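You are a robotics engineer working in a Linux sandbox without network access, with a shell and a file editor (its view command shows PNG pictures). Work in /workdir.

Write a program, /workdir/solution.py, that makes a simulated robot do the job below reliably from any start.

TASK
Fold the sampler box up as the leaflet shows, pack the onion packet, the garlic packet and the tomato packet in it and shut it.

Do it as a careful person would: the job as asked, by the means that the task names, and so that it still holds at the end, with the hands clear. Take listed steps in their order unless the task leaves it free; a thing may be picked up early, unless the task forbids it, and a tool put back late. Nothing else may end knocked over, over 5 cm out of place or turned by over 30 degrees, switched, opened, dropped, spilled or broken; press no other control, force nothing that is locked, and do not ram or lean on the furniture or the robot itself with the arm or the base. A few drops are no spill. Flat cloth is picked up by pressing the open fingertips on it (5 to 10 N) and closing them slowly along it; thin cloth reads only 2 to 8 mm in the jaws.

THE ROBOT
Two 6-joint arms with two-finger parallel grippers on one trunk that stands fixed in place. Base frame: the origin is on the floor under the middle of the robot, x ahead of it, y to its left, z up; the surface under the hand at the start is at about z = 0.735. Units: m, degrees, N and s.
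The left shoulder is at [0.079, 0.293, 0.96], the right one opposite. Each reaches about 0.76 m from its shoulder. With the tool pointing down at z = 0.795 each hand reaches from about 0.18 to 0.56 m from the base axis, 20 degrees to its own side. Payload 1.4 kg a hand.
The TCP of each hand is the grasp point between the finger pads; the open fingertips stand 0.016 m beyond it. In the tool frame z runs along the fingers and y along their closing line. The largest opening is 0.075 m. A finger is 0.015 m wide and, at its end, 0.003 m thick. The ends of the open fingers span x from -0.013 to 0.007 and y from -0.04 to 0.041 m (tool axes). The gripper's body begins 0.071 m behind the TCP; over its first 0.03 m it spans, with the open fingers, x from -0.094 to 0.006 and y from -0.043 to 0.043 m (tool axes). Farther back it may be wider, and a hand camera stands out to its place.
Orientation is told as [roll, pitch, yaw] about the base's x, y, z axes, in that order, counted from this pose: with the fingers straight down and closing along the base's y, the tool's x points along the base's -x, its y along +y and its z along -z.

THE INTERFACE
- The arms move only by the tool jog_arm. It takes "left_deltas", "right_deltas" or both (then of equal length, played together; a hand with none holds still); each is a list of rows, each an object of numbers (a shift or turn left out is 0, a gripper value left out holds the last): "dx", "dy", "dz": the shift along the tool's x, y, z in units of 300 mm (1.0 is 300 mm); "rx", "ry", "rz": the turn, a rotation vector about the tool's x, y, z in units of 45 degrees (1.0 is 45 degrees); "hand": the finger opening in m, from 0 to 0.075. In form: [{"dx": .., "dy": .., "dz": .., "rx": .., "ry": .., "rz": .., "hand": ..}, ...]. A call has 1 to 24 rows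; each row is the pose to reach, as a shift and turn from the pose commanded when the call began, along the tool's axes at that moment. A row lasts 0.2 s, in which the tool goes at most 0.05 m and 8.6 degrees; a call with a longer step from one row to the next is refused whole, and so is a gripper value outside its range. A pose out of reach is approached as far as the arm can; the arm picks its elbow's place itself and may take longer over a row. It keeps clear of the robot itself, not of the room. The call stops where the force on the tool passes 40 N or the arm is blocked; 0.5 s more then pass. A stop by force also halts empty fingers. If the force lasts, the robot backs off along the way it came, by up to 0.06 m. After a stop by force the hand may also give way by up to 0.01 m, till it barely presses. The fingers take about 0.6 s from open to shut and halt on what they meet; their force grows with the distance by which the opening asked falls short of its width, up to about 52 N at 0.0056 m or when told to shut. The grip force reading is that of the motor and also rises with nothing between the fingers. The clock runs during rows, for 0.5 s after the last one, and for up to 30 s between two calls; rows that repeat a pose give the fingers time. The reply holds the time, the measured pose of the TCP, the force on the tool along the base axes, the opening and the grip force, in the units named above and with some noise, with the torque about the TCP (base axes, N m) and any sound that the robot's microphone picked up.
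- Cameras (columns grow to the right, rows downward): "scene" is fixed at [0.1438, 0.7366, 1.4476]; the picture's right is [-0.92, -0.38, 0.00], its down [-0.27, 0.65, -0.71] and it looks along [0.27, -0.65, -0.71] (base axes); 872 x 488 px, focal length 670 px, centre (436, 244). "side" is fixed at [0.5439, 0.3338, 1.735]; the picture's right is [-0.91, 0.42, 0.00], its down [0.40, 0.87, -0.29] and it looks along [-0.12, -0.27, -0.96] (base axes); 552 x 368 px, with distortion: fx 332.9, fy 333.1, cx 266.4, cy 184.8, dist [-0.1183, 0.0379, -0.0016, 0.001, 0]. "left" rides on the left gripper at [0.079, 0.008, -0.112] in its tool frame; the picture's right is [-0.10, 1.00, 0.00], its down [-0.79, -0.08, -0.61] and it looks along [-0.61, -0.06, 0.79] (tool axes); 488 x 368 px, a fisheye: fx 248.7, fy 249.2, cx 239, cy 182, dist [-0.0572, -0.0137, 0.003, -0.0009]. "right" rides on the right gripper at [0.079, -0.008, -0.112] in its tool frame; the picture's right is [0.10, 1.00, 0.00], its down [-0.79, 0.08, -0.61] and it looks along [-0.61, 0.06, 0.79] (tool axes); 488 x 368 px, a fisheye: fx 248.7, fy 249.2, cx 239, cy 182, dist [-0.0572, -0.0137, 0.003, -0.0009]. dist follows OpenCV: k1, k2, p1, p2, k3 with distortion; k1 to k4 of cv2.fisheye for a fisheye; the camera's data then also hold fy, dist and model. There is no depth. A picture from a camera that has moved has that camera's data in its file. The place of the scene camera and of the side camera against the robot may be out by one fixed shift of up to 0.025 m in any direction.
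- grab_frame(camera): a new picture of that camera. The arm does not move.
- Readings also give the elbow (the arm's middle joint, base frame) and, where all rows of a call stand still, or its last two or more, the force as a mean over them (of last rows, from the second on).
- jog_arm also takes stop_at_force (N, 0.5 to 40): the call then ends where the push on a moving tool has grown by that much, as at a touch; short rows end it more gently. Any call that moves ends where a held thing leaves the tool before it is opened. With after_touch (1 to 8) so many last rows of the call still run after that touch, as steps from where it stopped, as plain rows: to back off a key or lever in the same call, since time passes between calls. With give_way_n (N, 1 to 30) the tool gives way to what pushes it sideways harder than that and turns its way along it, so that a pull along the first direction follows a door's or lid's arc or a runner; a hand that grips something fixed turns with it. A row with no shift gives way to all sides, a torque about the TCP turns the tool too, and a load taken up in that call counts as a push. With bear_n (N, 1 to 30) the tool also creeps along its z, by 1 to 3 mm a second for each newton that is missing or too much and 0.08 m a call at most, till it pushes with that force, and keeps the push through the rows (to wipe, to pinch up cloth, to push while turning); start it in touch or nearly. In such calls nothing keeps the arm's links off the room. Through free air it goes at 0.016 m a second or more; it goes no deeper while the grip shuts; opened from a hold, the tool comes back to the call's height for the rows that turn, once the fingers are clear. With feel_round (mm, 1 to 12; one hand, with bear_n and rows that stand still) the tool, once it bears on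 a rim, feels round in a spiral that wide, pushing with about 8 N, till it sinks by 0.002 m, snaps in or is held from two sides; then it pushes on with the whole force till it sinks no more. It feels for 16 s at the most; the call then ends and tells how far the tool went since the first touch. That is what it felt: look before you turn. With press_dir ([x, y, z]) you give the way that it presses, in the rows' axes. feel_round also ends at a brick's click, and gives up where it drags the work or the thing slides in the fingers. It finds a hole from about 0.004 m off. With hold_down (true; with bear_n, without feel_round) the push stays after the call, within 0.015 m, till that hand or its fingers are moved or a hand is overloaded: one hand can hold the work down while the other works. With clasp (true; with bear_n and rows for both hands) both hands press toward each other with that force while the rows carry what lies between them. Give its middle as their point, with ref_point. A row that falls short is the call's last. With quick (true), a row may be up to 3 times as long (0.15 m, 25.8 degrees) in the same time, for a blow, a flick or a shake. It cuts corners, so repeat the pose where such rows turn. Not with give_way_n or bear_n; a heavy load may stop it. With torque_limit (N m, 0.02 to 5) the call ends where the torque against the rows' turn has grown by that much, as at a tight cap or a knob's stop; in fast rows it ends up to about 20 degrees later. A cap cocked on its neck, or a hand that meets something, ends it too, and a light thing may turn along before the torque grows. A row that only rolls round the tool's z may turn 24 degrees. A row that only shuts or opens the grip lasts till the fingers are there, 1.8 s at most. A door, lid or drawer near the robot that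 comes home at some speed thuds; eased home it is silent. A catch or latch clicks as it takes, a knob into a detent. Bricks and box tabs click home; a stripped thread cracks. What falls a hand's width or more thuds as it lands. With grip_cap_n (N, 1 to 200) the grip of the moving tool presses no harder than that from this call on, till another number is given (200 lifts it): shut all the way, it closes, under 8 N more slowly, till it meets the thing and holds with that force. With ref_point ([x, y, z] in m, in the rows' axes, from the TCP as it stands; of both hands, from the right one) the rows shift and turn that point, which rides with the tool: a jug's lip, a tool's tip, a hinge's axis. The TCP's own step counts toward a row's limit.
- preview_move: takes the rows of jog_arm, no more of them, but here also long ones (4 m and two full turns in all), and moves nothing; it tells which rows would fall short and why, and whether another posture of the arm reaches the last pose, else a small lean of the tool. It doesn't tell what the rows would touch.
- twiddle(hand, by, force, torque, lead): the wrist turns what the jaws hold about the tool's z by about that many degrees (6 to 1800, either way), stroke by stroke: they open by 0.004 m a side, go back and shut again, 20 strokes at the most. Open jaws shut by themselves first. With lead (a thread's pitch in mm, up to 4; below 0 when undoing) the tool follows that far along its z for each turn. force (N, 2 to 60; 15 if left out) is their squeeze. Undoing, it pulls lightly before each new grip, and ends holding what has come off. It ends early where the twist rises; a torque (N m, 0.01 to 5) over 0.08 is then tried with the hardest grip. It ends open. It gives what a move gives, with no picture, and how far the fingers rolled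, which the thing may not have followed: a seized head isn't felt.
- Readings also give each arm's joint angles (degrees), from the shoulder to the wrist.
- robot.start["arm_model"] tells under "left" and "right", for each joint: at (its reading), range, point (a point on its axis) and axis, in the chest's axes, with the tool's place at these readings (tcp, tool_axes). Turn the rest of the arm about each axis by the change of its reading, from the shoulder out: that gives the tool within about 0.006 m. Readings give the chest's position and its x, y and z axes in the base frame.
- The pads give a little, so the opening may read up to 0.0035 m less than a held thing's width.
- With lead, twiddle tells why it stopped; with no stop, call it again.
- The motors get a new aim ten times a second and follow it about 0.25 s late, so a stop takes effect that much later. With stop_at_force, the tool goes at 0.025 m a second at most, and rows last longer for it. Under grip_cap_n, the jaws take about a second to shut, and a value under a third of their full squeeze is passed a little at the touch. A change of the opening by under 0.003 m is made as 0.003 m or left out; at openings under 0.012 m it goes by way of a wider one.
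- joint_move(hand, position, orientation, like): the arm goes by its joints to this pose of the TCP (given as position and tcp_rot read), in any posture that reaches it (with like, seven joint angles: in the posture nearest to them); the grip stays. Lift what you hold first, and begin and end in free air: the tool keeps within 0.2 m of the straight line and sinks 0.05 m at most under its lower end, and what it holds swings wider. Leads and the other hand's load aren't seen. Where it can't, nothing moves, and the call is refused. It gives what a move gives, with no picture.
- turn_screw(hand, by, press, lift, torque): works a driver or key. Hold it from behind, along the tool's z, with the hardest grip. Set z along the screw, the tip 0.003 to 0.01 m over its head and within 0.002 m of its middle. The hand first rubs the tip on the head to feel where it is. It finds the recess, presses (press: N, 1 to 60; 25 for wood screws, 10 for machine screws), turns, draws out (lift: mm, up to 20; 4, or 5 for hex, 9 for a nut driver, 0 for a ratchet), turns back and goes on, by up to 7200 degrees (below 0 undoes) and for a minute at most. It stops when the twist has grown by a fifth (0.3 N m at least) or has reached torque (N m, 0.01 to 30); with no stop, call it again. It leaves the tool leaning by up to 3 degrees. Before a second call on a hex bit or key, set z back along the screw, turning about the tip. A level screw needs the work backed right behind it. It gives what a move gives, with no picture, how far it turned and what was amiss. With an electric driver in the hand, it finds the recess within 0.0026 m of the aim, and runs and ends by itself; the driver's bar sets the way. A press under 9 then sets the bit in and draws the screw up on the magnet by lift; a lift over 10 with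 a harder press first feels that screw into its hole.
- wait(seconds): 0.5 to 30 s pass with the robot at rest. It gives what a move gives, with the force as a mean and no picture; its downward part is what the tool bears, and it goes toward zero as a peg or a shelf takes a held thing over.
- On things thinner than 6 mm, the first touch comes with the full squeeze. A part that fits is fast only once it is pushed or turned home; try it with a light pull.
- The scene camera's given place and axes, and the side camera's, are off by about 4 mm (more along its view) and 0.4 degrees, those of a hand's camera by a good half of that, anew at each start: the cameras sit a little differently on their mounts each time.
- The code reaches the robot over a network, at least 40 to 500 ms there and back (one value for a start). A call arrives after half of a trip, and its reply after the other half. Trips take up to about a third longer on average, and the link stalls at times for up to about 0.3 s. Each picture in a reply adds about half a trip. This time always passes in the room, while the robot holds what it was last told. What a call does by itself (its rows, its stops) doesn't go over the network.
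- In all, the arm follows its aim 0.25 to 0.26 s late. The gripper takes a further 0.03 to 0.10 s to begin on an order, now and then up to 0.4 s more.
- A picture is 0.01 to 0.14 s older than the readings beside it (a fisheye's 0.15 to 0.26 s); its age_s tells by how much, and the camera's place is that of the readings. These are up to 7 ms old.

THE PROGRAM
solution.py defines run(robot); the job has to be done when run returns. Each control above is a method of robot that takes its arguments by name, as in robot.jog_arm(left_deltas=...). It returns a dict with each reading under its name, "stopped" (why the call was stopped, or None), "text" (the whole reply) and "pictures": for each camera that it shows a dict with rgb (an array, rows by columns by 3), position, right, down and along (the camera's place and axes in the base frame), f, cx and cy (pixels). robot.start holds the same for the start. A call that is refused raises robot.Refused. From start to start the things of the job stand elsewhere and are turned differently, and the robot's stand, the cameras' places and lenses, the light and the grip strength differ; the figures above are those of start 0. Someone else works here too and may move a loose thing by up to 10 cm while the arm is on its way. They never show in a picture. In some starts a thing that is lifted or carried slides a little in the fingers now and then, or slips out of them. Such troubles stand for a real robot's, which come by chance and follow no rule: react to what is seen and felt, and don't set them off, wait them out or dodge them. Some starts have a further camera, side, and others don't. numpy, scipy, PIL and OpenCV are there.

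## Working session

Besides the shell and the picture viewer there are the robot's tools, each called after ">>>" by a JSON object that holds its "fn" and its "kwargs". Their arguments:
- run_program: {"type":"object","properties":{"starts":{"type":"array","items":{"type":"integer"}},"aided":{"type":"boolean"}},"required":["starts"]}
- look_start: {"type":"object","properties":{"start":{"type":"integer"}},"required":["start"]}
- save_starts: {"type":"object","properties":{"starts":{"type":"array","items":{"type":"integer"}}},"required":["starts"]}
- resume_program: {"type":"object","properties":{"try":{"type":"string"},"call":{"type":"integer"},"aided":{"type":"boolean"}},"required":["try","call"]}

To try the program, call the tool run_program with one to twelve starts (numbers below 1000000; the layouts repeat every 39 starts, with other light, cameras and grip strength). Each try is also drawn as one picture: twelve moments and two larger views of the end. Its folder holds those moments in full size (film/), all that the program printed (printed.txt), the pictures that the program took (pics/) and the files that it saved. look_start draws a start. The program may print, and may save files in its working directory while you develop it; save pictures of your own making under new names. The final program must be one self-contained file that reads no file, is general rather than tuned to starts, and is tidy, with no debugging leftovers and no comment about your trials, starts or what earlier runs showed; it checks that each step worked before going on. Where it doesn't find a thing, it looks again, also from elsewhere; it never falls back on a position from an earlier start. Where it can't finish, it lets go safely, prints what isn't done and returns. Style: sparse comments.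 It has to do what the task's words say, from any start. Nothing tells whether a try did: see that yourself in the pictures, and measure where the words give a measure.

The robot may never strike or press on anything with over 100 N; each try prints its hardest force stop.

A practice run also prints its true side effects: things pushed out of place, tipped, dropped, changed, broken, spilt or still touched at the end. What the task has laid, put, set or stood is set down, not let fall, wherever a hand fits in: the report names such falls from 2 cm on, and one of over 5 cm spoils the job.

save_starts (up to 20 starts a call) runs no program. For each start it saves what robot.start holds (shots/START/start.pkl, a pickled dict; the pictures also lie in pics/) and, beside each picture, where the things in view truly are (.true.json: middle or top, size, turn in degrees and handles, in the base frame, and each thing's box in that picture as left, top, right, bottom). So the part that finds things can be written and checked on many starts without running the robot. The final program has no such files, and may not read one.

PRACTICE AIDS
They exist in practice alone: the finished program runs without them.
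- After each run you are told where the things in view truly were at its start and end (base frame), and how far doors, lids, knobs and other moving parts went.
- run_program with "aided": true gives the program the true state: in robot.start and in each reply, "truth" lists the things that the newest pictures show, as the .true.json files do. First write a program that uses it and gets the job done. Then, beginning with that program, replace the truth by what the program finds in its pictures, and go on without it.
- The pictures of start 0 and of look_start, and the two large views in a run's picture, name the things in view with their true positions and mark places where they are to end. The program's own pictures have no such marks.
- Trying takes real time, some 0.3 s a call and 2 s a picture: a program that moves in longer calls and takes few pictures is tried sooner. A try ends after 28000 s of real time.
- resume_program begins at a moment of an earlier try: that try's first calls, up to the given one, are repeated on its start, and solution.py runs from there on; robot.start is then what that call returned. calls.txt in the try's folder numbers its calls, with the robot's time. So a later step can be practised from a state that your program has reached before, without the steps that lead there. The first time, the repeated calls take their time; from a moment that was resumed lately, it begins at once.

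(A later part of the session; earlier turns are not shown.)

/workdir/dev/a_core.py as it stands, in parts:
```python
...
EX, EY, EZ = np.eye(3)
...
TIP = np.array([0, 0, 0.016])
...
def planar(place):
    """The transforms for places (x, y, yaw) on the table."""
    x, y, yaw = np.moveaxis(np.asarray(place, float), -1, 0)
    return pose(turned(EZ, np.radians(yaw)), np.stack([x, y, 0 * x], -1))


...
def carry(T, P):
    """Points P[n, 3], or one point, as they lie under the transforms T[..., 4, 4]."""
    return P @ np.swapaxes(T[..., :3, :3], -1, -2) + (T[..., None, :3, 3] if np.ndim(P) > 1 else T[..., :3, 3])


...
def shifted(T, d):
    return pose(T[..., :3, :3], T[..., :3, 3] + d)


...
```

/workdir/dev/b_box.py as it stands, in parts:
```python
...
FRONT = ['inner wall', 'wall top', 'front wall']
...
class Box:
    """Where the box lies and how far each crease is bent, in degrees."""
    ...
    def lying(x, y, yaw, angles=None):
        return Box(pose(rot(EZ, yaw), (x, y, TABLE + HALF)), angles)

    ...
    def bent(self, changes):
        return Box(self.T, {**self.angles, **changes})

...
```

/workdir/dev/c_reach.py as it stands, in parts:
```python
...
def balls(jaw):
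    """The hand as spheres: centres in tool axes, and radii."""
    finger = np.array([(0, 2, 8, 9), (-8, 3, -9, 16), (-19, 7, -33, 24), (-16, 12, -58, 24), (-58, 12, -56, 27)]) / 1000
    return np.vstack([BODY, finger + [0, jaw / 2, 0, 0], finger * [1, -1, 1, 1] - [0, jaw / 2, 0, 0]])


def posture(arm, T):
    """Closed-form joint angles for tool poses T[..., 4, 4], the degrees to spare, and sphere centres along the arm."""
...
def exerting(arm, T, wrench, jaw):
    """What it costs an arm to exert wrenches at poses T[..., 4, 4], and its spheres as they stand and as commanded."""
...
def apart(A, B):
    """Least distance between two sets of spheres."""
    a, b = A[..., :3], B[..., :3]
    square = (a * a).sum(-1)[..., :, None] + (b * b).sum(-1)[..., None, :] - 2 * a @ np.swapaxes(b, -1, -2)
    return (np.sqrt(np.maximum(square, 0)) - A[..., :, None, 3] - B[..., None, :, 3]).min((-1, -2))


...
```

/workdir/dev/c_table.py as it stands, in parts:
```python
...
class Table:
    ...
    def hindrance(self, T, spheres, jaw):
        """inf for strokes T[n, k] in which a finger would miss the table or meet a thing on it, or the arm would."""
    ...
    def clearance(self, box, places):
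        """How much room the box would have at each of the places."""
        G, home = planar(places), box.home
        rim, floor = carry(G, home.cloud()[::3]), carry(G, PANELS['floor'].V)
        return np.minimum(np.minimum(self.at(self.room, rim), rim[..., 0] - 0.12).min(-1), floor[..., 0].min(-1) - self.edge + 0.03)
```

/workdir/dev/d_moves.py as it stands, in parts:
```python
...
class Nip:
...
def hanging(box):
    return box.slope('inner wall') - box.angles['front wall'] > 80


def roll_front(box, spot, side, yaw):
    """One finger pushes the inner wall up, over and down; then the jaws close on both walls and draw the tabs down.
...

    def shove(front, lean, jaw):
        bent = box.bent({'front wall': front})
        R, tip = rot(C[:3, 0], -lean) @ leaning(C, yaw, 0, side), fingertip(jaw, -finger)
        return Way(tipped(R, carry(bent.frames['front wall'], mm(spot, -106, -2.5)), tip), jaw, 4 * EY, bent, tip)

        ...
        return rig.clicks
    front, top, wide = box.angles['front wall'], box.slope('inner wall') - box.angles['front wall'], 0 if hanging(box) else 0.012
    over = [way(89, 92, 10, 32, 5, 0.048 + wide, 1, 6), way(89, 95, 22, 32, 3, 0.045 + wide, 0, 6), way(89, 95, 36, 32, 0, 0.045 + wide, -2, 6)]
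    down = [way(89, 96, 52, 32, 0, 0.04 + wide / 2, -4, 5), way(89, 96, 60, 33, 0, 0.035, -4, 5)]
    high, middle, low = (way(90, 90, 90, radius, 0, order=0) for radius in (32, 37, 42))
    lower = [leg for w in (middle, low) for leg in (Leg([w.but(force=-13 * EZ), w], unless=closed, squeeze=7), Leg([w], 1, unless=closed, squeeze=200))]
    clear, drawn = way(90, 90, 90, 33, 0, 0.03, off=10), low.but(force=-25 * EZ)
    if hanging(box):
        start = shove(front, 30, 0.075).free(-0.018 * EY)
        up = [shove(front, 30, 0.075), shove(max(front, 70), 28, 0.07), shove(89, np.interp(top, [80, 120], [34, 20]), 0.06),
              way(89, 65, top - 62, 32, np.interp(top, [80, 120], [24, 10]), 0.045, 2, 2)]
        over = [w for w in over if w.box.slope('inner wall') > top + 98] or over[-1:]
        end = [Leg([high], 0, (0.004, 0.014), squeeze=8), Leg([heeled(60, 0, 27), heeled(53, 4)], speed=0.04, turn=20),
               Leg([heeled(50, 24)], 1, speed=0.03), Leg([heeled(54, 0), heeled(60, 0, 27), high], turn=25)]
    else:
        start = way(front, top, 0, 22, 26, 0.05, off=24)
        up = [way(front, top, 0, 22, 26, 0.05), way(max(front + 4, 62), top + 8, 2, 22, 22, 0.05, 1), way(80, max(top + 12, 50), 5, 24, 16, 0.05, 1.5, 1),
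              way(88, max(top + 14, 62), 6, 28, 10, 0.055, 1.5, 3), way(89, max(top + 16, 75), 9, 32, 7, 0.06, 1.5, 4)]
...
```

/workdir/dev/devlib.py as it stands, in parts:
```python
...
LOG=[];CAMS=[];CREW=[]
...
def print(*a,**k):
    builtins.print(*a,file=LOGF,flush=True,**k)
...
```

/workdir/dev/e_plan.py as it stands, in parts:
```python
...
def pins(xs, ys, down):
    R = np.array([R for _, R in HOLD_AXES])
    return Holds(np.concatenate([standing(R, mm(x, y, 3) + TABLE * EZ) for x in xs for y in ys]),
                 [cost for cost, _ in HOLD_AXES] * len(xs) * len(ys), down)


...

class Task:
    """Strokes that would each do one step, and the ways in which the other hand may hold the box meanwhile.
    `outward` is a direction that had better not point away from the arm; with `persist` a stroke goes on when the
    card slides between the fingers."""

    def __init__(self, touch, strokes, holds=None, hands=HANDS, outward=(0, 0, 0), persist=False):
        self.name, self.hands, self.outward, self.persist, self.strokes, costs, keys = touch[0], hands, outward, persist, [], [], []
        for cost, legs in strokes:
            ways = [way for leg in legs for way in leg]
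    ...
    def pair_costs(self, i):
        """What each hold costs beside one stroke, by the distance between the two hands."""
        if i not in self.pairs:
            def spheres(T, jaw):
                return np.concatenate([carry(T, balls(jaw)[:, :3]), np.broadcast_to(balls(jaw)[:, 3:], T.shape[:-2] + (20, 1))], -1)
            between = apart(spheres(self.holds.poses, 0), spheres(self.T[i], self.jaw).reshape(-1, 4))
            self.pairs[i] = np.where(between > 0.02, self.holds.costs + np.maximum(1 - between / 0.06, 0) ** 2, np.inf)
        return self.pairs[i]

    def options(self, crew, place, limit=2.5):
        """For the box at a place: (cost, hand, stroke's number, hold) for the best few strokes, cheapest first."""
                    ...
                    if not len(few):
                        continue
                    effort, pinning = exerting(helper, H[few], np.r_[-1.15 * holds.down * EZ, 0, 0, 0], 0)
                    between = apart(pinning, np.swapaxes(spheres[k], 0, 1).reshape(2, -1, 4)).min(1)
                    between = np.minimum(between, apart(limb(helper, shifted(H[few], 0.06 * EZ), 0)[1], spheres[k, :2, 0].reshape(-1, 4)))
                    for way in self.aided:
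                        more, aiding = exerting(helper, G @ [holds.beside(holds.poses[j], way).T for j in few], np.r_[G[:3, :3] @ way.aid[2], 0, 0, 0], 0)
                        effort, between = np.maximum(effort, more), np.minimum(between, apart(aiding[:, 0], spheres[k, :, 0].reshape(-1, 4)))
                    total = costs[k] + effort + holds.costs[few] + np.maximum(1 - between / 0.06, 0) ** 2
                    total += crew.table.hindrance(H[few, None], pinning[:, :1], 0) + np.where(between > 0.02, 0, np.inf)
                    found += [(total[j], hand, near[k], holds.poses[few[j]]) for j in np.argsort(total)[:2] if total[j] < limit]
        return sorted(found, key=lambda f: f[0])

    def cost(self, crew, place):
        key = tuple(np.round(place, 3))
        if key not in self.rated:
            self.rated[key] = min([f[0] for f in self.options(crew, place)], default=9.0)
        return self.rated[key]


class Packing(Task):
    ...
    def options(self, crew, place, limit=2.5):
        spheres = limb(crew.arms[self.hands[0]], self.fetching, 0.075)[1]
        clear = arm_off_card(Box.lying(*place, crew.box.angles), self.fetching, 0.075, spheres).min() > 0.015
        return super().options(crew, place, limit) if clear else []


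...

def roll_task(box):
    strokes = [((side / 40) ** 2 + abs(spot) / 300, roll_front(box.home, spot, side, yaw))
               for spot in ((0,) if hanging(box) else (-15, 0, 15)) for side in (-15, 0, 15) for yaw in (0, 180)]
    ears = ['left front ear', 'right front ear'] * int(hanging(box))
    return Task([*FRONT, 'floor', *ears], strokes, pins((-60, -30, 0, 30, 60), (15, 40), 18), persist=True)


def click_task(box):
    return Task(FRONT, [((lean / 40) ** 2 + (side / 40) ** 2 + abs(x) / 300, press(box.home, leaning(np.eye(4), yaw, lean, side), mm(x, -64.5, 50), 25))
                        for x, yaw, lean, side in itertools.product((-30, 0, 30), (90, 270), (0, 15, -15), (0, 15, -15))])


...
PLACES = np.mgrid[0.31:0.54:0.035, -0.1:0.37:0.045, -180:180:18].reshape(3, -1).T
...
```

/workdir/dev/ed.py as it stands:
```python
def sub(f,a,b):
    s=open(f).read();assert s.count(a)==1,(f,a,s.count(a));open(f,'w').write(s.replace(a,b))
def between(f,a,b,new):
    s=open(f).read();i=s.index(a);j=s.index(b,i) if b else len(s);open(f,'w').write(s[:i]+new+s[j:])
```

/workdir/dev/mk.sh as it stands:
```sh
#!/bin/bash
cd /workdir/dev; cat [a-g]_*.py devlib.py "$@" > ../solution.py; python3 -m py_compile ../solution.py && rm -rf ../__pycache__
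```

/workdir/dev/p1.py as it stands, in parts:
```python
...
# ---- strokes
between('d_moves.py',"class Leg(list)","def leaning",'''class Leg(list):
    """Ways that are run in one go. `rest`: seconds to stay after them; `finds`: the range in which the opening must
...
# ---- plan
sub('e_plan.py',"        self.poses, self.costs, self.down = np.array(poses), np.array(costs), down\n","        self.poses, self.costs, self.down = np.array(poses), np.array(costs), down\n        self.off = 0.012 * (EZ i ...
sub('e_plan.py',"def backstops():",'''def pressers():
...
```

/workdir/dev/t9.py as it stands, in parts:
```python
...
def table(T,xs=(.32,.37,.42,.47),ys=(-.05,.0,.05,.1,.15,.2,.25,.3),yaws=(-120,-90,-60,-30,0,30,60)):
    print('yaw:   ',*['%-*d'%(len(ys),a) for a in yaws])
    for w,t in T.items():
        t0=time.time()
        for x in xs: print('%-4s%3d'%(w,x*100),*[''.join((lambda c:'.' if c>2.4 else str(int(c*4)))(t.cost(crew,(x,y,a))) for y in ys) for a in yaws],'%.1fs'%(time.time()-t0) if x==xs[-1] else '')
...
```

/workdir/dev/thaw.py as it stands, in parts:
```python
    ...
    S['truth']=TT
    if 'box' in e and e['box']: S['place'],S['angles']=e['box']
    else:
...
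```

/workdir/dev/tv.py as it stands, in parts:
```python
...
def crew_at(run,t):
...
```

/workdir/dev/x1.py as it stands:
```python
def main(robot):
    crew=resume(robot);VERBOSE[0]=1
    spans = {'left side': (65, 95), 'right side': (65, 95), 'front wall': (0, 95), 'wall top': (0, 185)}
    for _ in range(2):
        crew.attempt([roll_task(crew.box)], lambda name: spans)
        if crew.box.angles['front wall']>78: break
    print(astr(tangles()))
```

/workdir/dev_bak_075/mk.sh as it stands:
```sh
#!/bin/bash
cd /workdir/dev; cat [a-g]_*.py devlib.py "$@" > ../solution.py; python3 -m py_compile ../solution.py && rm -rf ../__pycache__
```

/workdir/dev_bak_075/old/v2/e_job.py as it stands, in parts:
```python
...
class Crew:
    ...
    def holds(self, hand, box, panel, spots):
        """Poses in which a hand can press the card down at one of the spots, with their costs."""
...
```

```bash
cd /workdir/dev && cut -c1-200 ../runs/076_start22/log.txt; python3 tl.py ../runs/076_start22 915 945 F,T,I 17,3 | cut -c1-150
```

```text
mark r t 904.8
  share 0.74 2 500,168,-109 469,166,-109
> inner wall left z 0,44,-90 x 100,0,0 hold 60,40,6 err 31,2,0 t 914.1 cpu 0.4
   jaw 49.9/50.0 e 0,0,0 F 2,0,4 x 0 lag 4 RB54
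   jaw 61.0/60.0 e -6,4,8 F -1,-7,8 x 0 lag 17 RB52 I74
   jaw 58.1/57.0 e -3,-34,-16 F -2,-2,0 x -6 lag 17 RB46 LF69 RF69 F2 I82
   jaw 35.5/35.0 e -2,-43,-6 F -1,-4,3 x -5 lag 16 RB46 LF69 RF69 T39 I89
   jaw 6.5/23.3 e -1,-65,-2 F -1,-10,6 x 0 lag 52 RB47 LF69 RF69 T29 I85
   jaw 2.3/10.0 e -2,-61,2 F -2,1,4 x 0 lag 62 RB47 LF69 RF69 T26 I79
   jaw 2.3/10.0 e -2,-61,2 F -1,1,4 x 0 lag 62 RB48 LF69 RF69 T26 I79
   jaw 2.3/10.0 e -2,-62,5 F 0,-3,12 x 0 lag 58 RB48 LF69 RF69 T13 I91
   jaw 2.3/10.0 e -2,-62,6 F -1,-4,12 x 0 lag 58 RB48 LF69 RF69 T13 I91
   jaw 2.3/10.0 e -2,-61,10 F -1,-4,14 x 0 lag 59 RB48 LF69 RF69 T8 I97
   jaw 2.3/10.0 e -2,-61,10 F -1,-4,13 x 0 lag 59 RB48 LF69 RF69 T8 I97
   jaw 2.3/10.0 e -4,-66,5 F 0,-2,36 x 0 lag 69 RB49 LF69 RF69 I104
! the left hand missed its grip LS83? RS80 LB68 RB49 LF69 RF69 I104 t 954.4
  = LS88/81 RS71/70 F17/21 T40/12 | off: RB67/56 I34/56 B0/6 | 476,168,-108 err 8,4,-1 tilt 0 cpu 6.1
> inner wall left z 0,44,-90 x 100,0,0 hold 60,40,6 err 13,-2,0 t 992.8 cpu 0.4
   jaw 50.0/50.0 e 0,-1,-1 F 0,1,4 x 0 lag 4 
   jaw 59.9/60.0 e -3,-8,-7 F 0,-8,1 x 0 lag 11 LS75 RS73 LF74 RF72 F47 T20 I72
   jaw 56.9/57.0 e -2,-21,-11 F -1,-1,-1 x -6 lag 8 LS75 RS73 F24 T19 I71
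   jaw 35.3/35.0 e -1,-32,-3 F 0,-6,2 x -6 lag 7 LS75 RS73 F23 T19 I71
   jaw 12.2/23.3 e -1,-46,-1 F -1,-10,5 x 0 lag 36 LS75 RS73 T31 I62
   jaw 4.7/10.0 e -1,-43,-1 F -2,1,2 x 0 lag 43 LS75? RS73 F16 T46 I42
   jaw 4.5/10.0 e -1,-42,-1 F -1,0,2 x 0 lag 43 LS75? RS73 F16 T46 I42
   jaw 5.8/10.0 e -3,-47,-6 F -1,-4,29 x 0 lag 53 LS75? RS73 T46 I60
   jaw 5.8/10.0 e -1,-44,-7 F -1,-6,-1 x 0 lag 51 LS75? RS73 F9 T37 I60
   jaw 4.1/10.0 e -1,-43,-4 F -1,-6,0 x 0 lag 49 LS75? RS73 F12 T45 I48
   jaw 4.9/10.0 e -4,-47,-6 F -1,-1,29 x 0 lag 53 LS75? RS73 T35 I70
   jaw 4.9/10.0 e -2,-45,-4 F -1,-4,7 x 0 lag 40 LS75? RS73 T35 I70
   jaw 30.1/30.0 e -3,-4,-3 F -1,0,-4 x 0 lag 17 LS75 RS73 F36 T21 I73
  share 0.67 4 497,170,-108 481,168,-108
  share 0.67 4 497,170,-108 481,168,-108
  = LS101/75 RS73/73 F11/24 T72/20 | off: RB67/56 I4/71 B0/6 | 481,168,-108 err 16,2,0 tilt 0 cpu 13.1
LS75 RS73 LB68 RB56 LF69 RF69 F24 T20 I71 B6 L-1? RW1?
916.2 469,166,736 -109 0 F51 T33 I72 | l -1,-150,78 j49.9 g0 e3,-4,-3 F2,0,3 | r 56,52,20 j0.0 g40 e0,-1,1 F10,-7,2
919.0 469,166,736 -109 0 F50 T33 I72 | l -1,-150,77 j49.9 g0 e3,-4,-4 F2,1,3 | r 64,51,5 j0.0 g40 e8,-2,-2 F1,-1,16
920.7 469,166,736 -109 0 F50 T33 I72 | l -4,-147,41 j49.9 g0 e0,0,0 F2,0,4 | r 63,51,5 j0.0 g40 e8,-2,-2 F1,-1,18
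925.7 469,166,736 -109 0 F52 T34 I74 | l -10,-44,59 j61.0 g0 e-6,4,7 F-1,-7,8 | r 63,50,4 j0.0 g40 e7,-3,-3 F2,-1,17
927.7 469,166,736 -109 0 F1 T35 I83 | l -7,-86,16 j58.1 g0 e-3,-34,-13 F-1,0,3 | r 63,52,5 j0.0 g40 e7,-2,-2 F1,-1,18
928.8 469,166,736 -109 0 F1 T35 I82 | l -7,-86,16 j58.1 g1 e-3,-33,-12 F-1,1,1 | r 63,52,5 j0.0 g40 e7,-2,-2 F1,-1,19
929.8 469,166,736 -109 0 F2 T35 I82 | l -7,-85,16 j58.1 g0 e-3,-33,-12 F-2,-2,0 | r 63,52,5 j0.0 g40 e7,-2,-2 F2,-1,17
931.2 469,166,736 -109 0 F0 T39 I89 | l -6,-94,15 j35.5 g1 e-2,-43,-4 F-1,-4,3 | r 64,52,4 j0.0 g40 e8,-1,-3 F2,-2,17
932.2 469,166,736 -109 0 F0 T39 I89 | l -6,-94,15 j35.5 g1 e-2,-43,-4 F-1,-4,3 | r 64,52,4 j0.0 g40 e8,-1,-3 F3,-2,17
934.4 469,166,736 -109 0 F-0 T37 I91 | l -6,-102,17 j14.2 g9 e-2,-57,-1 F-2,-10,6 | r 63,52,5 j0.0 g40 e7,-1,-2 F2,-1,17
936.0 470,166,736 -109 0 F-0 T29 I85 | l -5,-111,19 j6.5 g8 e-1,-65,1 F-1,-9,7 | r 64,51,5 j0.0 g39 e7,-1,-2 F2,-2,17
937.2 471,166,736 -109 0 F-0 T26 I79 | l -5,-115,20 j2.3 g30 e-2,-61,3 F-1,1,4 | r 63,50,4 j0.0 g40 e7,-2,-3 F0,0,17
938.3 471,166,736 -109 0 F-0 T26 I79 | l -5,-115,20 j2.3 g30 e-2,-61,3 F-2,1,4 | r 63,50,4 j0.0 g40 e7,-2,-3 F1,0,17
940.0 471,166,736 -109 0 F-0 T26 I79 | l -5,-114,20 j2.3 g31 e-2,-61,3 F-3,1,5 | r 63,50,4 j0.0 g40 e7,-2,-3 F1,-1,16
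941.6 471,166,736 -109 0 F-0 T26 I79 | l -5,-114,20 j2.3 g31 e-2,-61,3 F-1,0,4 | r 63,50,5 j0.0 g40 e6,-2,-3 F2,0,17
943.6 471,166,736 -109 0 F-0 T13 I91 | l -5,-115,18 j2.3 g31 e-2,-61,7 F0,-3,12 | r 63,50,4 j0.0 g40 e6,-2,-3 F0,0,17
944.6 471,166,736 -109 0 F-0 T13 I91 | l -5,-115,18 j2.3 g31 e-2,-61,7 F-1,-3,12 | r 63,50,4 j0.0 g40 e7,-2,-3 F1,0,18
```

```bash
cd /workdir/dev && python3 - <<'E'
from ed import *
sub('thaw.py',"    if 'box' in e and e['box']: S['place'],S['angles']=e['box']","    if 'box' in e and e['box']: S['place'],S['angles']=next((x for x in LOG if x['r']['t']>t),e)['box']")
E
python3 thaw.py 075_start22 904.8 075_start7 703.7 075_start18 768.0 && ./mk.sh x1.py st.py
```

```text
075_start22 call ['600'] t 904.8
075_start7 call ['443'] t 703.7
075_start18 call ['491'] t 768.0
```

>>> {"fn": "resume_program", "kwargs": {"try": "075_start22", "call": 600, "aided": true}}

```text
start 22: the program ran to its end; ended at 931 s after 16 calls; force stops 0; side effects: none; picture: runs/077_start22/film.png
truly, at the start (base frame, m): sampler box middle [0.524, 0.219, 0.736], turned -37.0 degrees; onion packet middle [0.43, -0.214, 0.751], turned 82.0 degrees; sampler box inside top [0.525, 0.221, 0.738], turned -37.0 degrees; garlic packet middle [0.438, -0.126, 0.751], turned 85.0 degrees; tomato packet middle [0.446, -0.039, 0.751], turned 88.0 degrees; sampler box left front ear middle [0.371, 0.215, 0.736], turned to -0.0 degrees (shut 90.0, open 0.0); sampler box left side middle [0.428, 0.291, 0.736], turned to 0.0 degrees (shut 90.0, open 0.0); sampler box wall top middle [0.453, 0.123, 0.736], turned to -0.0 degrees (shut 90.0, open 0.0); sampler box front wall middle [0.469, 0.145, 0.736], turned to -0.0 degrees (shut 90.0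, open 0.0); sampler box inner wall middle [0.437, 0.102, 0.736], turned to 0.0 degrees (shut 90.0, open 0.0); sampler box left back ear middle [0.483, 0.365, 0.736], turned to 0.0 degrees (shut 90.0, open 0.0); sampler box back wall middle [0.58, 0.294, 0.736], turned to -0.0 degrees (shut 90.0, open 0.0); sampler box right front ear middle [0.564, 0.072, 0.736], turned to -0.0 degrees (shut 90.0, open 0.0); sampler box right side middle [0.621, 0.148, 0.736], turned to 0.0 degrees (shut 90.0, open 0.0); sampler box left lid wing middle [0.545, 0.432, 0.736], turned to 0.0 degrees (shut 90.0, open 0.0); sampler box lid middle [0.632, 0.364, 0.736], turned to -0.0 degrees (shut 90.0, open 0.0)
truly, at the end (base frame, m): sampler box middle [0.469, 0.166, 0.736], turned -109.0 degrees; onion packet middle [0.43, -0.214, 0.751], turned 82.0 degrees; sampler box inside top [0.47, 0.165, 0.738], turned -109.0 degrees; garlic packet middle [0.438, -0.126, 0.751], turned 85.0 degrees; tomato packet middle [0.446, -0.039, 0.751], turned 88.0 degrees; sampler box inner wall middle [0.395, 0.191, 0.789], turned to 71.5 degrees (shut 90.0, open 0.0); sampler box wall top middle [0.375, 0.198, 0.777], turned to 33.3 degrees (shut 90.0, open 0.0); sampler box front wall middle [0.389, 0.193, 0.755], turned to 51.0 degrees (shut 90.0, open 0.0); sampler box left front ear middle [0.425, 0.256, 0.764], turned to 81.3 degrees (shut 90.0, open 0.0); sampler box right front ear middle [0.379, 0.12, 0.764], turned to 79.9 degrees (shut 90.0, open 0.0); sampler box left side middle [0.501, 0.26, 0.76], turned to 82.5 degrees (shut 90.0, open 0.0); sampler box right side middle [0.437, 0.071, 0.76], turned to 80.7 degrees (shut 90.0, open 0.0); sampler box left back ear middle [0.564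, 0.213, 0.763], turned to 68.1 degrees (shut 90.0, open 0.0); sampler box right back ear middle [0.516, 0.07, 0.764], turned to 68.0 degrees (shut 90.0, open 0.0); sampler box back wall middle [0.557, 0.136, 0.737], turned to 0.1 degrees (shut 90.0, open 0.0); packet tray middle [0.438, -0.126, 0.74], turned -5.0 degrees
truly, parts that move: sampler box left front ear turns from 90 (shut) to 0 (open) degrees: -0 at the start, -0 to 81.3 on the way, 81.3 at the end; sampler box left side turns from 90 (shut) to 0 (open) degrees: 0 at the start, 0 to 82.5 on the way, 82.5 at the end; sampler box wall top turns from 90 (shut) to 0 (open) degrees: -0 at the start, -0 to 33.3 on the way, 33.3 at the end; sampler box front wall turns from 90 (shut) to 0 (open) degrees: -0 at the start, -0 to 51 on the way, 51 at the end; sampler box inner wall turns from 90 (shut) to 0 (open) degrees: 0 at the start, 0 to 71.5 on the way, 71.5 at the end; sampler box left back ear turns from 90 (shut) to 0 (open) degrees: 0 at the start, 0 to 68.1 on the way, 68.1 at the end; sampler box back wall turns from 90 (shut) to 0 (open) degrees: -0 at the start, -0 to 0.1 on the way, 0.1 at the end; sampler box right front ear turns from 90 (shut) to 0 (open) degrees: -0 at the start, -0 to 79.9 on the way, 79.9 at the end
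```

```bash
cd /workdir/dev && cut -c1-200 ../runs/077_start22/log.txt
```

```text
mark r t 904.8
! no way to get at the inner wall LS82? RS81? LB68? RB68? LF81? RF80? F51? T33? I72? t 904.8
  = LS85/82 RS79/81 F50/51 T44/33 | off: LF68/81 RF69/80 I54/72 | 469,166,-109 err 17,6,0 tilt 0 cpu 6.3
! no way to get at the inner wall LS82 RS81 LB68 RB68 LF81 RF80 F51 T33 I72 t 914.4
  = LS85/82 RS80/81 F50/51 T42/33 | off: LF68/81 RF69/80 I57/72 | 469,166,-109 err 17,6,0 tilt 0 cpu 6.4
LS82 RS81 LB68 RB68 LF81 RF80 F51 T33 I72
```

```bash
cd /workdir/dev && cat > t34.py <<'E'
from tv import *
c,LOG=crew_at('075_start22',904.8);c.box=Box.lying(.486,.172,-109,c.box.angles);task=roll_task(c.box);print(c.table.edge,hanging(c.box),len(task.strokes))
ok=c.table.clearance(c.box,PLACES)>.022
from collections import defaultdict
d=defaultdict(list)
for p in PLACES[ok]: d[p[2]].append((task.cost(c,p),p[0],p[1]))
for y,v in sorted(d.items()): v.sort();print(y,len(v),sum(x[0]<1.3 for x in v),np.round(v[0],2))
E
python3 t34.py
```

```text
0.374 True 6
-180.0 2 0 [9.  0.5 0.3]
-162.0 2 0 [9.  0.5 0.3]
-144.0 4 0 [9.  0.5 0.3]
-126.0 7 0 [9.  0.5 0.3]
-108.0 10 0 [9.  0.5 0.2]
-90.0 15 0 [9.  0.5 0.2]
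-72.0 10 0 [9.  0.5 0.2]
-54.0 8 0 [9.  0.5 0.2]
-36.0 8 0 [9.  0.5 0.2]
-18.0 10 0 [9.  0.5 0.2]
0.0 10 0 [9.  0.5 0.2]
18.0 10 0 [9.  0.5 0.2]
36.0 8 0 [9.  0.5 0.2]
54.0 8 0 [9.  0.5 0.2]
72.0 10 0 [9.  0.5 0.2]
90.0 15 0 [9.  0.5 0.2]
108.0 7 0 [9.  0.5 0.2]
126.0 4 0 [9.  0.5 0.3]
144.0 2 0 [9.  0.5 0.3]
162.0 2 0 [9.  0.5 0.3]
```

```bash
cd /workdir/dev && cat > t35.py <<'E'
from tv import *
np.set_printoptions(precision=2,suppress=True,linewidth=200)
c,LOG=crew_at('075_start22',904.8);c.box=Box.lying(.486,.172,-109,c.box.angles);task=roll_task(c.box)
for place in ([.486,.172,-109],[.49,.2,-54],[.49,.2,0]):
  G=planar(np.array(place))
  for h,arm in c.arms.items():
    T=G@task.T;wrench=(task.wrench.reshape(-1,3)@G[:3,:3].T).reshape(len(T),-1,6);costs,sp=exerting(arm,T,wrench,task.jaw)
    for i in range(len(T)):
        if posture(arm,T[i])[1].min()>-10: print(place,h,i,posture(arm,T[i])[1].round(),costs[i],c.table.hindrance(T[i:i+1],sp[i:i+1,:,0],task.jaw),task.costs[i].round(2),np.isfinite(task.pair_costs(i)).sum())
E
python3 t35.py
```

```text
[0.486, 0.172, -109] left 0 [34. 33. 34. 33. 33. 38. 38.] [0. 0. 0. 0. 0. 0. 0.] [0.] 0.19 11
[0.486, 0.172, -109] left 1 [22. 23. 22. 23. 23. 38. 38.] [0.01 0.   0.01 0.   0.   0.   0.  ] [0.] 0.14 8
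[0.486, 0.172, -109] left 2 [25. 26. 25. 26. 26. 38. 38.] [0. 0. 0. 0. 0. 0. 0.] [0.] 0.0 11
[0.486, 0.172, -109] left 3 [32. 31. 32. 31. 31. 38. 38.] [0. 0. 0. 0. 0. 0. 0.] [0.] 0.0 10
[0.486, 0.172, -109] left 4 [15. 18. 15. 18. 18. 38. 38.] [0.15 0.08 0.15 0.08 0.08 0.   0.  ] [0.] 0.14 9
[0.486, 0.172, -109] left 5 [40. 36. 36. 38. 38. 38. 38.] [0. 0. 0. 0. 0. 0. 0.] [0.] 0.15 10
[0.49, 0.2, -54] left 0 [27. 15. 35. 27. 27.  3.  3.] [0.   0.17 0.   0.   0.    inf  inf] [0.] 0.19 11
[0.49, 0.2, -54] left 2 [40. 33. 40. 46. 47.  3.  3.] [ 0.  0.  0.  0.  0. inf inf] [0.] 0.0 11
[0.49, 0.2, -54] left 4 [47. 50. 42. 59. 59.  3.  3.] [ 0.  0.  0.  0.  0. inf inf] [0.] 0.14 9
```

```bash
cd /workdir/dev && cat > t36.py <<'E'
from tv import *
np.set_printoptions(precision=2,suppress=True,linewidth=200)
c,LOG=crew_at('075_start22',904.8);c.box=Box.lying(.486,.172,-109,c.box.angles);task=roll_task(c.box)
def spheres(T, jaw):
    return np.concatenate([carry(T, balls(jaw)[:, :3]), np.broadcast_to(balls(jaw)[:, 3:], T.shape[:-2] + (20, 1))], -1)
G=planar(c.box.place);H=task.holds.poses;reach=np.minimum(posture(c.arms['right'],G@H)[1],posture(c.arms['right'],shifted(G@H,.06*EZ))[1])>4
print(reach.sum(),sorted({tuple((carry(h,TIP)[:2]*1e3).round().tolist()) for h in H[reach]}))
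S=spheres(H[reach],0)
for i,legs in enumerate(task.strokes):
    print(i,(carry(legs[7][0].T,TIP)*1e3).round(),legs[7][0].T[:3,0],[int(apart(S,spheres(T[None],.075)[0]).max()*1e3) for T in task.T[i]],[int(np.min([apart(S,spheres(w.T[None],w.jaw)[0]) for w in leg],0).max()*1e3) for leg in legs],int(np.min([apart(S,spheres(w.T[None],w.jaw)[0]) for leg in legs for w in leg],0).max()*1e3))
t2=roll_task(c.box.bent({'inner wall':0,'wall top':30}));print([(round(o[0],2),o[2]) for o in t2.options(c,c.box.place,4)])
for i,legs in enumerate(t2.strokes): print(int(np.min([apart(S,spheres(w.T[None],w.jaw)[0]) for leg in legs for w in leg],0).max()*1e3),int(apart(S,spheres(t2.T[i],t2.jaw).reshape(-1,4)).max()*1e3),end=' | ')
E
python3 t36.py
```

```text
12 [(-30.0, 15.0), (0.0, 15.0), (30.0, 15.0), (30.0, 40.0), (60.0, 15.0), (60.0, 40.0)]
0 [-42. -65. 752.] [-0.97  0.    0.26] [56, 1, 33, -1, 2, 7, 7] [35, 33, 1, -1, 7, 4, 10, 10, 13, 13, 15, 15, 10, 16, 19, 10, 3] -1
1 [ 42. -65. 752.] [ 0.97 -0.   -0.26] [36, 0, 38, -7, -5, 28, 28] [34, 38, 5, -3, 3, -1, 5, 5, 6, 6, 7, 7, 5, 44, 45, 5, 5] -3
2 [-42. -65. 752.] [-1.  0.  0.] [77, 22, 46, 4, 4, 7, 7] [54, 46, 15, 5, 9, 5, 11, 11, 12, 12, 13, 13, 11, 16, 19, 11, 11] 5
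3 [ 42. -65. 752.] [ 1. -0.  0.] [37, 2, 42, 0, 1, 28, 28] [35, 42, 13, 6, 13, 9, 15, 15, 16, 16, 17, 17, 15, 44, 45, 15, 13] 6
4 [-42. -65. 752.] [-0.97  0.   -0.26] [89, 43, 62, 18, 19, 7, 7] [72, 62, 33, 23, 27, 24, 28, 28, 28, 28, 28, 28, 28, 16, 19, 16, 28] 16
5 [ 42. -65. 752.] [ 0.97 -0.    0.26] [37, 10, 46, 12, 14, 28, 28] [36, 46, 17, 19, 25, 28, 33, 33, 34, 34, 35, 35, 33, 44, 45, 33, 24] 17
[(np.float64(1.6), np.int64(5)), (np.float64(1.73), np.int64(8))]
29 29 | -6 -3 | 2 5 | 18 18 | -10 -3 | 30 30 | -5 -1 | 8 9 | 24 23 | -11 -6 | 
```

```bash
cd /workdir/dev && python3 - <<'E'
from ed import *
sub('d_moves.py',"    def shove(front, lean, jaw):","    def shove(front, lean, jaw=0.06):")
sub('d_moves.py',"start = shove(front, 30, 0.075).free","start = shove(front, 30).free")
sub('d_moves.py',"up = [shove(front, 30, 0.075), shove(max(front, 70), 28, 0.07), shove(89, np.interp(top, [80, 120], [34, 20]), 0.06),","up = [shove(front, 30), shove(max(front, 70), 30), shove(89, np.interp(top, [80, 120], [34, 20])),")
between('e_plan.py','def roll_task(box):','def click_task','''def roll_task(box):
    spots, sides, ears = ((0,), range(-24, 25, 8), ['left front ear', 'right front ear']) if hanging(box) else ((-15, 0, 15), (-15, 0, 15), [])
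    strokes = [((side / 45) ** 2 + abs(spot) / 300, roll_front(box.home, spot, side, yaw)) for spot in spots for side in sides for yaw in (0, 180)]
    return Task([*FRONT, 'floor', *ears], strokes, pins((-60, -30, 0, 30, 60), (15, 40), 18), persist=True)


''')
E
python3 t34.py | awk '$3>0 || $4!="[9."'; python3 t36.py | tail -2 | head -1;  ./mk.sh x1.py st.py
```

```text
0.374 True 12
[(np.float64(1.6), np.int64(5)), (np.float64(1.73), np.int64(8))]
```

```bash
cd /workdir/dev && python3 t36.py | cut -c1-190 | head -14
```

```text
12 [(-30.0, 15.0), (0.0, 15.0), (30.0, 15.0), (30.0, 40.0), (60.0, 15.0), (60.0, 40.0)]
0 [ 42. -65. 752.] [ 0.91 -0.   -0.41] [40, -4, 43, -8, -6, 28, 28] [46, 50, 2, -5, 2, -1, 5, 5, 6, 6, 8, 8, 5, 44, 45, 5, 2] -5
1 [-42. -65. 752.] [-0.96  0.    0.28] [57, 0, 39, 0, 2, 7, 7] [44, 45, 0, 0, 7, 4, 11, 11, 13, 13, 15, 15, 11, 16, 19, 11, 2] 0
2 [ 42. -65. 752.] [ 0.96 -0.   -0.28] [41, 0, 45, -7, -5, 28, 28] [47, 52, 5, -3, 3, -1, 5, 5, 6, 6, 7, 7, 5, 44, 45, 5, 4] -3
3 [-42. -65. 752.] [-0.99  0.    0.14] [68, 11, 45, 0, 1, 7, 7] [53, 51, 6, 0, 5, 2, 8, 8, 10, 10, 12, 12, 8, 16, 19, 8, 8] 0
4 [ 42. -65. 752.] [ 0.99 -0.   -0.14] [41, 1, 47, -4, -3, 28, 28] [48, 54, 8, 0, 6, 2, 8, 8, 9, 9, 10, 10, 8, 44, 45, 8, 8] 0
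5 [-42. -65. 752.] [-1.  0.  0.] [79, 22, 52, 4, 4, 7, 7] [62, 58, 15, 5, 9, 5, 11, 11, 12, 12, 13, 13, 11, 16, 19, 11, 11] 5
6 [ 42. -65. 752.] [ 1. -0.  0.] [42, 2, 49, 0, 1, 28, 28] [48, 55, 13, 6, 13, 9, 15, 15, 16, 16, 17, 17, 15, 44, 45, 15, 13] 6
7 [-42. -65. 752.] [-0.99  0.   -0.14] [89, 33, 60, 10, 11, 7, 7] [72, 66, 25, 15, 17, 13, 18, 18, 19, 19, 20, 20, 18, 16, 19, 16, 19] 13
8 [ 42. -65. 752.] [ 0.99 -0.    0.14] [42, 6, 51, 6, 8, 28, 28] [49, 57, 16, 14, 20, 19, 24, 24, 25, 25, 26, 26, 24, 44, 45, 24, 19] 14
9 [-42. -65. 752.] [-0.96  0.   -0.28] [92, 44, 69, 19, 20, 7, 7] [81, 74, 34, 25, 29, 25, 30, 30, 29, 29, 30, 30, 30, 16, 19, 16, 30] 16
10 [ 42. -65. 752.] [ 0.96 -0.    0.28] [42, 11, 53, 13, 15, 28, 28] [49, 59, 17, 20, 26, 29, 34, 34, 36, 36, 36, 36, 34, 44, 45, 34, 25] 17
11 [-42. -65. 752.] [-0.91  0.   -0.41] [93, 55, 78, 30, 30, 7, 7] [90, 82, 44, 35, 40, 39, 43, 43, 43, 43, 43, 43, 43, 16, 19, 16, 42] 16
[(np.float64(1.6), np.int64(5)), (np.float64(1.73), np.int64(8))]
```

```bash
cd /workdir/dev && python3 - <<'E'
from ed import *
sub('e_plan.py',"self.pairs[i] = np.where(between > 0.02, self.holds.costs + np.maximum(1 - between / 0.06, 0) ** 2, np.inf)","self.pairs[i] = self.holds.costs + crowding(between)")
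sub('e_plan.py',"""holds.costs[few] + np.maximum(1 - between / 0.06, 0) ** 2
                    total += crew.table.hindrance(H[few, None], pinning[:, :1], 0) + np.where(between > 0.02, 0, np.inf)""","""holds.costs[few] + crowding(between)
                    total += crew.table.hindrance(H[few, None], pinning[:, :1], 0)""")
sub('e_plan.py',"class Task:",'''def crowding(between):
    return np.where(between > 0.009, np.maximum(1 - between / 0.06, 0) ** 2 + 50 * np.maximum(0.02 - between, 0), np.inf)


class Task:''')
sub('e_plan.py',"pins((-60, -30, 0, 30, 60), (15, 40), 18)","pins((-68, -55, -30, 0, 30, 55, 68), (15, 40), 18)")
E
python3 t34.py | awk '$3>0 || $4!="[9."';  ./mk.sh x1.py st.py
```

```text
0.374 True 12
```

```bash
cd /workdir/dev && cat >> t36.py <<'E'
print()
print([(round(o[0],2),o[2]) for o in task.options(c,c.box.place,40)])
for i in (9,10,11):
    pc=task.pair_costs(i)[reach];j=pc.argmin();h=H[reach][j];e,pin=exerting(c.arms['right'],G@h[None],np.r_[0,0,-20.7,0,0,0],0)
    print(i,task.costs[i].round(2),pc[j].round(2),task.holds.costs[reach][j].round(2),e,carry(h,TIP)*1e3,h[:3,2])
E
python3 t36.py | tail -5
```

```text
25 25 | -8 -4 | 0 2 | 15 15 | -10 -2 | 32 31 | -8 -3 | 5 6 | 20 19 | -12 -7 | 
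[]
9 0.13 1.45 0.36 [0.94] [ 55.    40.   742.02] [-0.57 -0.   -0.82]
10 0.18 1.37 0.36 [0.94] [ 55.    40.   742.02] [-0.57 -0.   -0.82]
11 0.28 1.45 0.36 [0.94] [ 55.    40.   742.02] [-0.57 -0.   -0.82]
```

>>> {"fn": "resume_program", "kwargs": {"try": "075_start7", "call": 443, "aided": true}}

```text
start 7: the program ran to its end; ended at 885 s after 118 calls; force stops 1, the hardest at 43 N; side effects: none; picture: runs/078_start7/film.png
truly, at the start (base frame, m): sampler box middle [0.417, 0.075, 0.736], turned -94.0 degrees; onion packet middle [0.438, -0.274, 0.751], turned 18.0 degrees; sampler box inside top [0.419, 0.075, 0.738], turned -94.0 degrees; garlic packet middle [0.52, -0.243, 0.751], turned 21.0 degrees; tomato packet middle [0.602, -0.212, 0.751], turned 24.0 degrees; sampler box front wall middle [0.325, 0.082, 0.736], turned to -0.0 degrees (shut 90.0, open 0.0); sampler box wall top middle [0.298, 0.084, 0.736], turned to -0.0 degrees (shut 90.0, open 0.0); sampler box inner wall middle [0.271, 0.086, 0.736], turned to 0.0 degrees (shut 90.0, open 0.0); sampler box right front ear middle [0.314, -0.038, 0.736], turned to -0.0 degrees (shut 90.0, open 0.0); sampler box right side middle [0.408, -0.045, 0.736], turned to 0.0 degrees (shut 90.0, open 0.0); sampler box left front ear middle [0.331, 0.202, 0.736], turned to -0.0 degrees (shut 90.0, open 0.0); sampler box left side middle [0.426, 0.195, 0.736], turned to 0.0 degrees (shut 90.0, open 0.0); packet tray middle [0.52, -0.243, 0.74], turned -69.0 degrees; sampler box back wall middle [0.51, 0.068, 0.736], turned to -0.0 degrees (shut 90.0, open 0.0); sampler box right back ear middle [0.5, -0.051, 0.736], turned to 0.0 degrees (shut 90.0, open 0.0); sampler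 box left back ear middle [0.518, 0.188, 0.736], turned to 0.0 degrees (shut 90.0, open 0.0)
truly, at the end (base frame, m): sampler box middle [0.379, 0.138, 0.736], turned -164.0 degrees; onion packet middle [0.438, -0.274, 0.751], turned 18.0 degrees; sampler box inside top [0.38, 0.137, 0.738], turned -164.0 degrees; garlic packet middle [0.52, -0.243, 0.751], turned 21.0 degrees; tomato packet middle [0.602, -0.212, 0.751], turned 24.0 degrees; sampler box wall top middle [0.361, 0.202, 0.784], turned to 79.7 degrees (shut 90.0, open 0.0); sampler box inner wall middle [0.362, 0.198, 0.762], turned to 99.2 degrees (shut 90.0, open 0.0); sampler box front wall middle [0.36, 0.205, 0.76], turned to 89.5 degrees (shut 90.0, open 0.0); sampler box right front ear middle [0.296, 0.183, 0.761], turned to 89.6 degrees (shut 90.0, open 0.0); sampler box left front ear middle [0.426, 0.22, 0.761], turned to 89.6 degrees (shut 90.0, open 0.0); sampler box right side middle [0.286, 0.112, 0.76], turned to 88.9 degrees (shut 90.0, open 0.0); sampler box right back ear middle [0.33, 0.046, 0.76], turned to 68.6 degrees (shut 90.0, open 0.0); sampler box right lid wing middle [0.324, -0.068, 0.737], turned to 0.1 degrees (shut 90.0, open 0.0); sampler box left side middle [0.473, 0.165, 0.76], turned to 88.9 degrees (shut 90.0, open 0.0); sampler box left back ear middle [0.469, 0.086, 0.76], turned to 68.7 degrees (shut 90.0, open 0.0); sampler box back wall middle [0.404, 0.049, 0.737], turned to 0.1 degrees (shut 90.0, open 0.0)
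truly, parts that move: sampler box front wall turns from 90 (shut) to 0 (open) degrees: -0 at the start, -0.4 to 95.9 on the way, 89.5 at the end; sampler box wall top turns from 90 (shut) to 0 (open) degrees: -0 at the start, -7.1 to 81.2 on the way, 79.7 at the end; sampler box inner wall turns from 90 (shut) to 0 (open) degrees: 0 at the start, 0 to 123.7 on the way, 99.2 at the end; sampler box right front ear turns from 90 (shut) to 0 (open) degrees: -0 at the start, -6.3 to 122.7 on the way, 89.6 at the end; sampler box right side turns from 90 (shut) to 0 (open) degrees: 0 at the start, 0 to 138.9 on the way, 88.9 at the end; sampler box left front ear turns from 90 (shut) to 0 (open) degrees: -0 at the start, -6.7 to 124.6 on the way, 89.6 at the end; sampler box left side turns from 90 (shut) to 0 (open) degrees: 0 at the start, 0 to 139.4 on the way, 88.9 at the end; sampler box back wall turns from 90 (shut) to 0 (open) degrees: -0 at the start, -3.1 to 2.1 on the way, 0.1 at the end
```

```bash
cd /workdir/dev && cut -c1-200 ../runs/078_start7/log.txt
```

```text
mark r t 703.7
> inner wall left z 0,50,-87 x 100,0,0 hold 30,40,3 err 12,-7,-1 t 710.3 cpu 0.5
   jaw 60.0/60.0 e 0,2,0 F -1,0,3 x 0 lag 6 LF77 RF76 F45
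   jaw 49.8/45.0 e -3,-2,0 F 5,-6,5 x 0 lag 9 LS78 RS78 LF90 RF90 F75 T8 I90
   jaw 48.2/45.0 e -4,1,7 F 0,1,15 x 4 lag 34 LS85 RS85 LF88 RF88 F78 T16 I99
   jaw 46.9/35.0 e -3,3,14 F 1,7,23 x 4 lag 52 LS85 RS85 LF88 RF88 F78 T8 I107
   jaw 45.0/23.3 e -3,1,0 F 3,-2,3 x 0 lag 9 LS90 RS90 LF89 RF89 F78 T25 I102
   jaw 43.7/10.0 e -5,7,2 F -3,5,-1 x 0 lag 8 LS90 RS90 LF89 RF89 F79 T17 I109
   jaw 41.9/10.0 e -5,7,2 F -3,5,-2 x 0 lag 8 LS90 RS90 LF89 RF89 F80 T4 I121
   jaw 43.4/10.0 e -5,7,-6 F 1,1,1 x 0 lag 12 LS89 RS89 LF89 RF89 F78 T27 I100
   jaw 39.8/10.0 e -5,7,-6 F 2,1,-1 x 0 lag 13 LS89 RS89 LF89 RF89 F81 T2 I123
   jaw 41.6/10.0 e -5,7,-1 F 1,1,4 x 0 lag 14 LS90 RS90 LF89 RF89 F79 T16 I111
   jaw 39.7/10.0 e -5,8,-1 F 2,0,3 x 0 lag 14 LS89 RS89 LF89 RF89 F81 T2 I124
   jaw 41.4/10.0 e -6,8,-6 F 1,2,-7 x 0 lag 17 LS89 RS89 LF89 RF89 F79 T14 I112 B2
! the left hand missed its grip LS89 RS89 LB69 RB69 LF89 RF89 F79 T14 I112 B2 t 748.8
  = LS83/79 RS79/78 F49/52 T37/22 | off: LF69/79 RF68/78 I60/73 | 403,141,-161 err 10,-8,-1 tilt 0 cpu 7.2
> left side left z -7,0,-100 x 0,-100,0 hold None err 10,-8,-1 t 791.1 cpu 0.3
  =  | off: LF69/79 RF68/79 T37/22 I60/73 | 374,134,-161 err 10,-4,-1 tilt 0 cpu 0.6
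  slid 9 380,125,-162 -> 384,130,-162
> inner wall left z 0,50,-87 x 100,0,0 hold 30,40,3 err 12,-5,-1 t 819.4 cpu 0.5
   jaw 60.0/60.0 e 0,2,1 F -1,-2,2 x 0 lag 5 LF75 RF76 F43 T30
   jaw 48.2/45.0 e -4,2,6 F 4,-6,8 x 0 lag 10 LF88 RF88 F82 T-7 I106
   jaw 45.1/45.0 e -4,2,-2 F -3,5,-2 x -4 lag 19 LS88 RS88 LF89 RF89 F84 T35 I99 LEFT
   jaw 35.8/35.0 e -4,1,0 F 1,6,2 x -4 lag 30 LS89 RS89 LF89 RF89 F88 T39 I112
   jaw 8.6/23.3 e -2,-7,-1 F 1,-4,1 x 0 lag 7 LS88 RS88 LF90 RF90 F91 T59 I120
   jaw 8.5/10.0 e -4,-1,1 F -4,3,-1 x 0 lag 4 LS88 RS88 LF90 RF90 F91 T59 I120
   jaw 8.2/10.0 e -4,-1,1 F -4,4,-1 x 0 lag 4 LS88 RS88 LF90 RF90 F91 T59 I121
   jaw 8.8/10.0 e -4,-1,1 F -3,3,-1 x 0 lag 4 LS88 RS88 LF90 RF90 F90 T59 I120
   jaw 9.3/10.0 e -8,2,13 F 12,-6,13 x 0 lag 18 LS88 RS88 LF90 RF90 F90 T68 I112
   jaw 9.3/10.0 e -7,2,10 F 6,-3,31 x 0 lag 61 LS89 RS89 LF90 RF90 F90 T81 I100 heard: click, click
   jaw 9.4/10.0 e -12,-3,3 F -8,1,1 x 0 lag 10 LS89 RS89 LF90 RF90 F90 T81 I99
   jaw 30.2/30.0 e -5,-4,0 F 1,-1,-4 x 0 lag 12 LS89 RS89 LF90 RF90 F90 T80 I99
! None LS89 RS89 LB69 RB69 LF90 RF90 F90 T80 I99 t 866.4
  = LS95/89 RS89/89 F89/90 T98/80 | off: LF69/90 RF68/90 I90/99 | 379,138,-164 err 10,-6,-1 tilt 0 cpu 6.4
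LS89 RS89 LB69 RB69 LF90 RF90 F90 T80 I99
```

```bash
cd /workdir/dev && sed -n 1,100p a_core.py | grep -v '^$' | head -90; grep -n "balls(" *_*.py | grep -v "^t[0-9]"
```

```text
"""Fold the sampler box, pack the three packets in it and shut it."""
import contextlib
import copy
import heapq
import itertools
from functools import lru_cache
import numpy as np
import cv2
from scipy.ndimage import map_coordinates
from scipy.spatial.transform import Rotation as Rot
TABLE = 0.735
HANDS = ('left', 'right')
DOWN = np.diag([-1.0, 1.0, -1.0])
JOINTS = [0, 1, 3, 4, 5, 6]
EX, EY, EZ = np.eye(3)
STIFFNESS = np.array([80.0, 80, 80, 10, 10, 10])
LAG = np.radians([[-0.27, -1.05, -1.1, -0.75, -0.65, -0.6], [0.27, 1.05, 0.7, 0.7, 0.65, 0.65]])
TIP = np.array([0, 0, 0.016])
SQUARE = np.array([(1, 1, 0), (1, -1, 0), (-1, -1, 0), (-1, 1, 0)])
class Trouble(Exception):
    pass
# ---------------------------------------------------------------- geometry
def unit(v):
    v = np.asarray(v, float)
    return v / (np.linalg.norm(v, axis=-1, keepdims=True) + 1e-12)
def skew(v):
    return np.array([[0, -v[2], v[1]], [v[2], 0, -v[0]], [-v[1], v[0], 0.0]])
def turned(axis, radians):
    k, a = skew(axis), np.asarray(radians)[..., None, None]
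    return np.eye(3) + np.sin(a) * k + (1 - np.cos(a)) * (k @ k)
def expm(w):
    a = np.sqrt(w[0] ** 2 + w[1] ** 2 + w[2] ** 2) + 1e-15
    return turned(w / a, a)
def logm(R):
    v = np.array([R[2, 1] - R[1, 2], R[0, 2] - R[2, 0], R[1, 0] - R[0, 1]]) / 2
    s, c = np.linalg.norm(v), (np.trace(R) - 1) / 2
    if c < -0.99:
        return Rot.from_matrix(R).as_rotvec()
    return v if s < 1e-9 else v * np.arctan2(s, c) / s
def rot(axis, degrees):
    return turned(unit(axis), np.radians(degrees))
def pose(R=np.eye(3), p=(0, 0, 0)):
    T = np.zeros(np.broadcast_shapes(R.shape[:-2], np.shape(p)[:-1]) + (4, 4))
    T[..., :3, :3], T[..., :3, 3], T[..., 3, 3] = R, p, 1
    return T
def planar(place):
    """The transforms for places (x, y, yaw) on the table."""
    x, y, yaw = np.moveaxis(np.asarray(place, float), -1, 0)
    return pose(turned(EZ, np.radians(yaw)), np.stack([x, y, 0 * x], -1))
def inv(T):
    return pose(T[:3, :3].T, -T[:3, :3].T @ T[:3, 3])
def carry(T, P):
    """Points P[n, 3], or one point, as they lie under the transforms T[..., 4, 4]."""
    return P @ np.swapaxes(T[..., :3, :3], -1, -2) + (T[..., None, :3, 3] if np.ndim(P) > 1 else T[..., :3, 3])
def about(point, axis, degrees):
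    R = rot(axis, degrees)
    return pose(R, point - R @ point)
def shifted(T, d):
    return pose(T[..., :3, :3], T[..., :3, 3] + d)
def blend(A, B, s):
    return pose(expm(s * logm(B[:3, :3] @ A[:3, :3].T)) @ A[:3, :3], A[:3, 3] + s * (B[:3, 3] - A[:3, 3]))
def gap(A, B):
    return np.linalg.norm(A[:3, 3] - B[:3, 3]), np.degrees(np.linalg.norm(logm(A[:3, :3].T @ B[:3, :3])))
def wrap(degrees):
    return (degrees + 180) % 360 - 180
c_reach.py:21:def balls(jaw):
c_reach.py:60:    hand = balls(jaw)
e_plan.py:22:        flat, hand = [n for n in NAMES if all(abs(b.angles.get(m, 0)) < 4 for b in states for m in lineage(n))], balls(0)
e_plan.py:85:                return np.concatenate([carry(T, balls(jaw)[:, :3]), np.broadcast_to(balls(jaw)[:, 3:], T.shape[:-2] + (20, 1))], -1)
```

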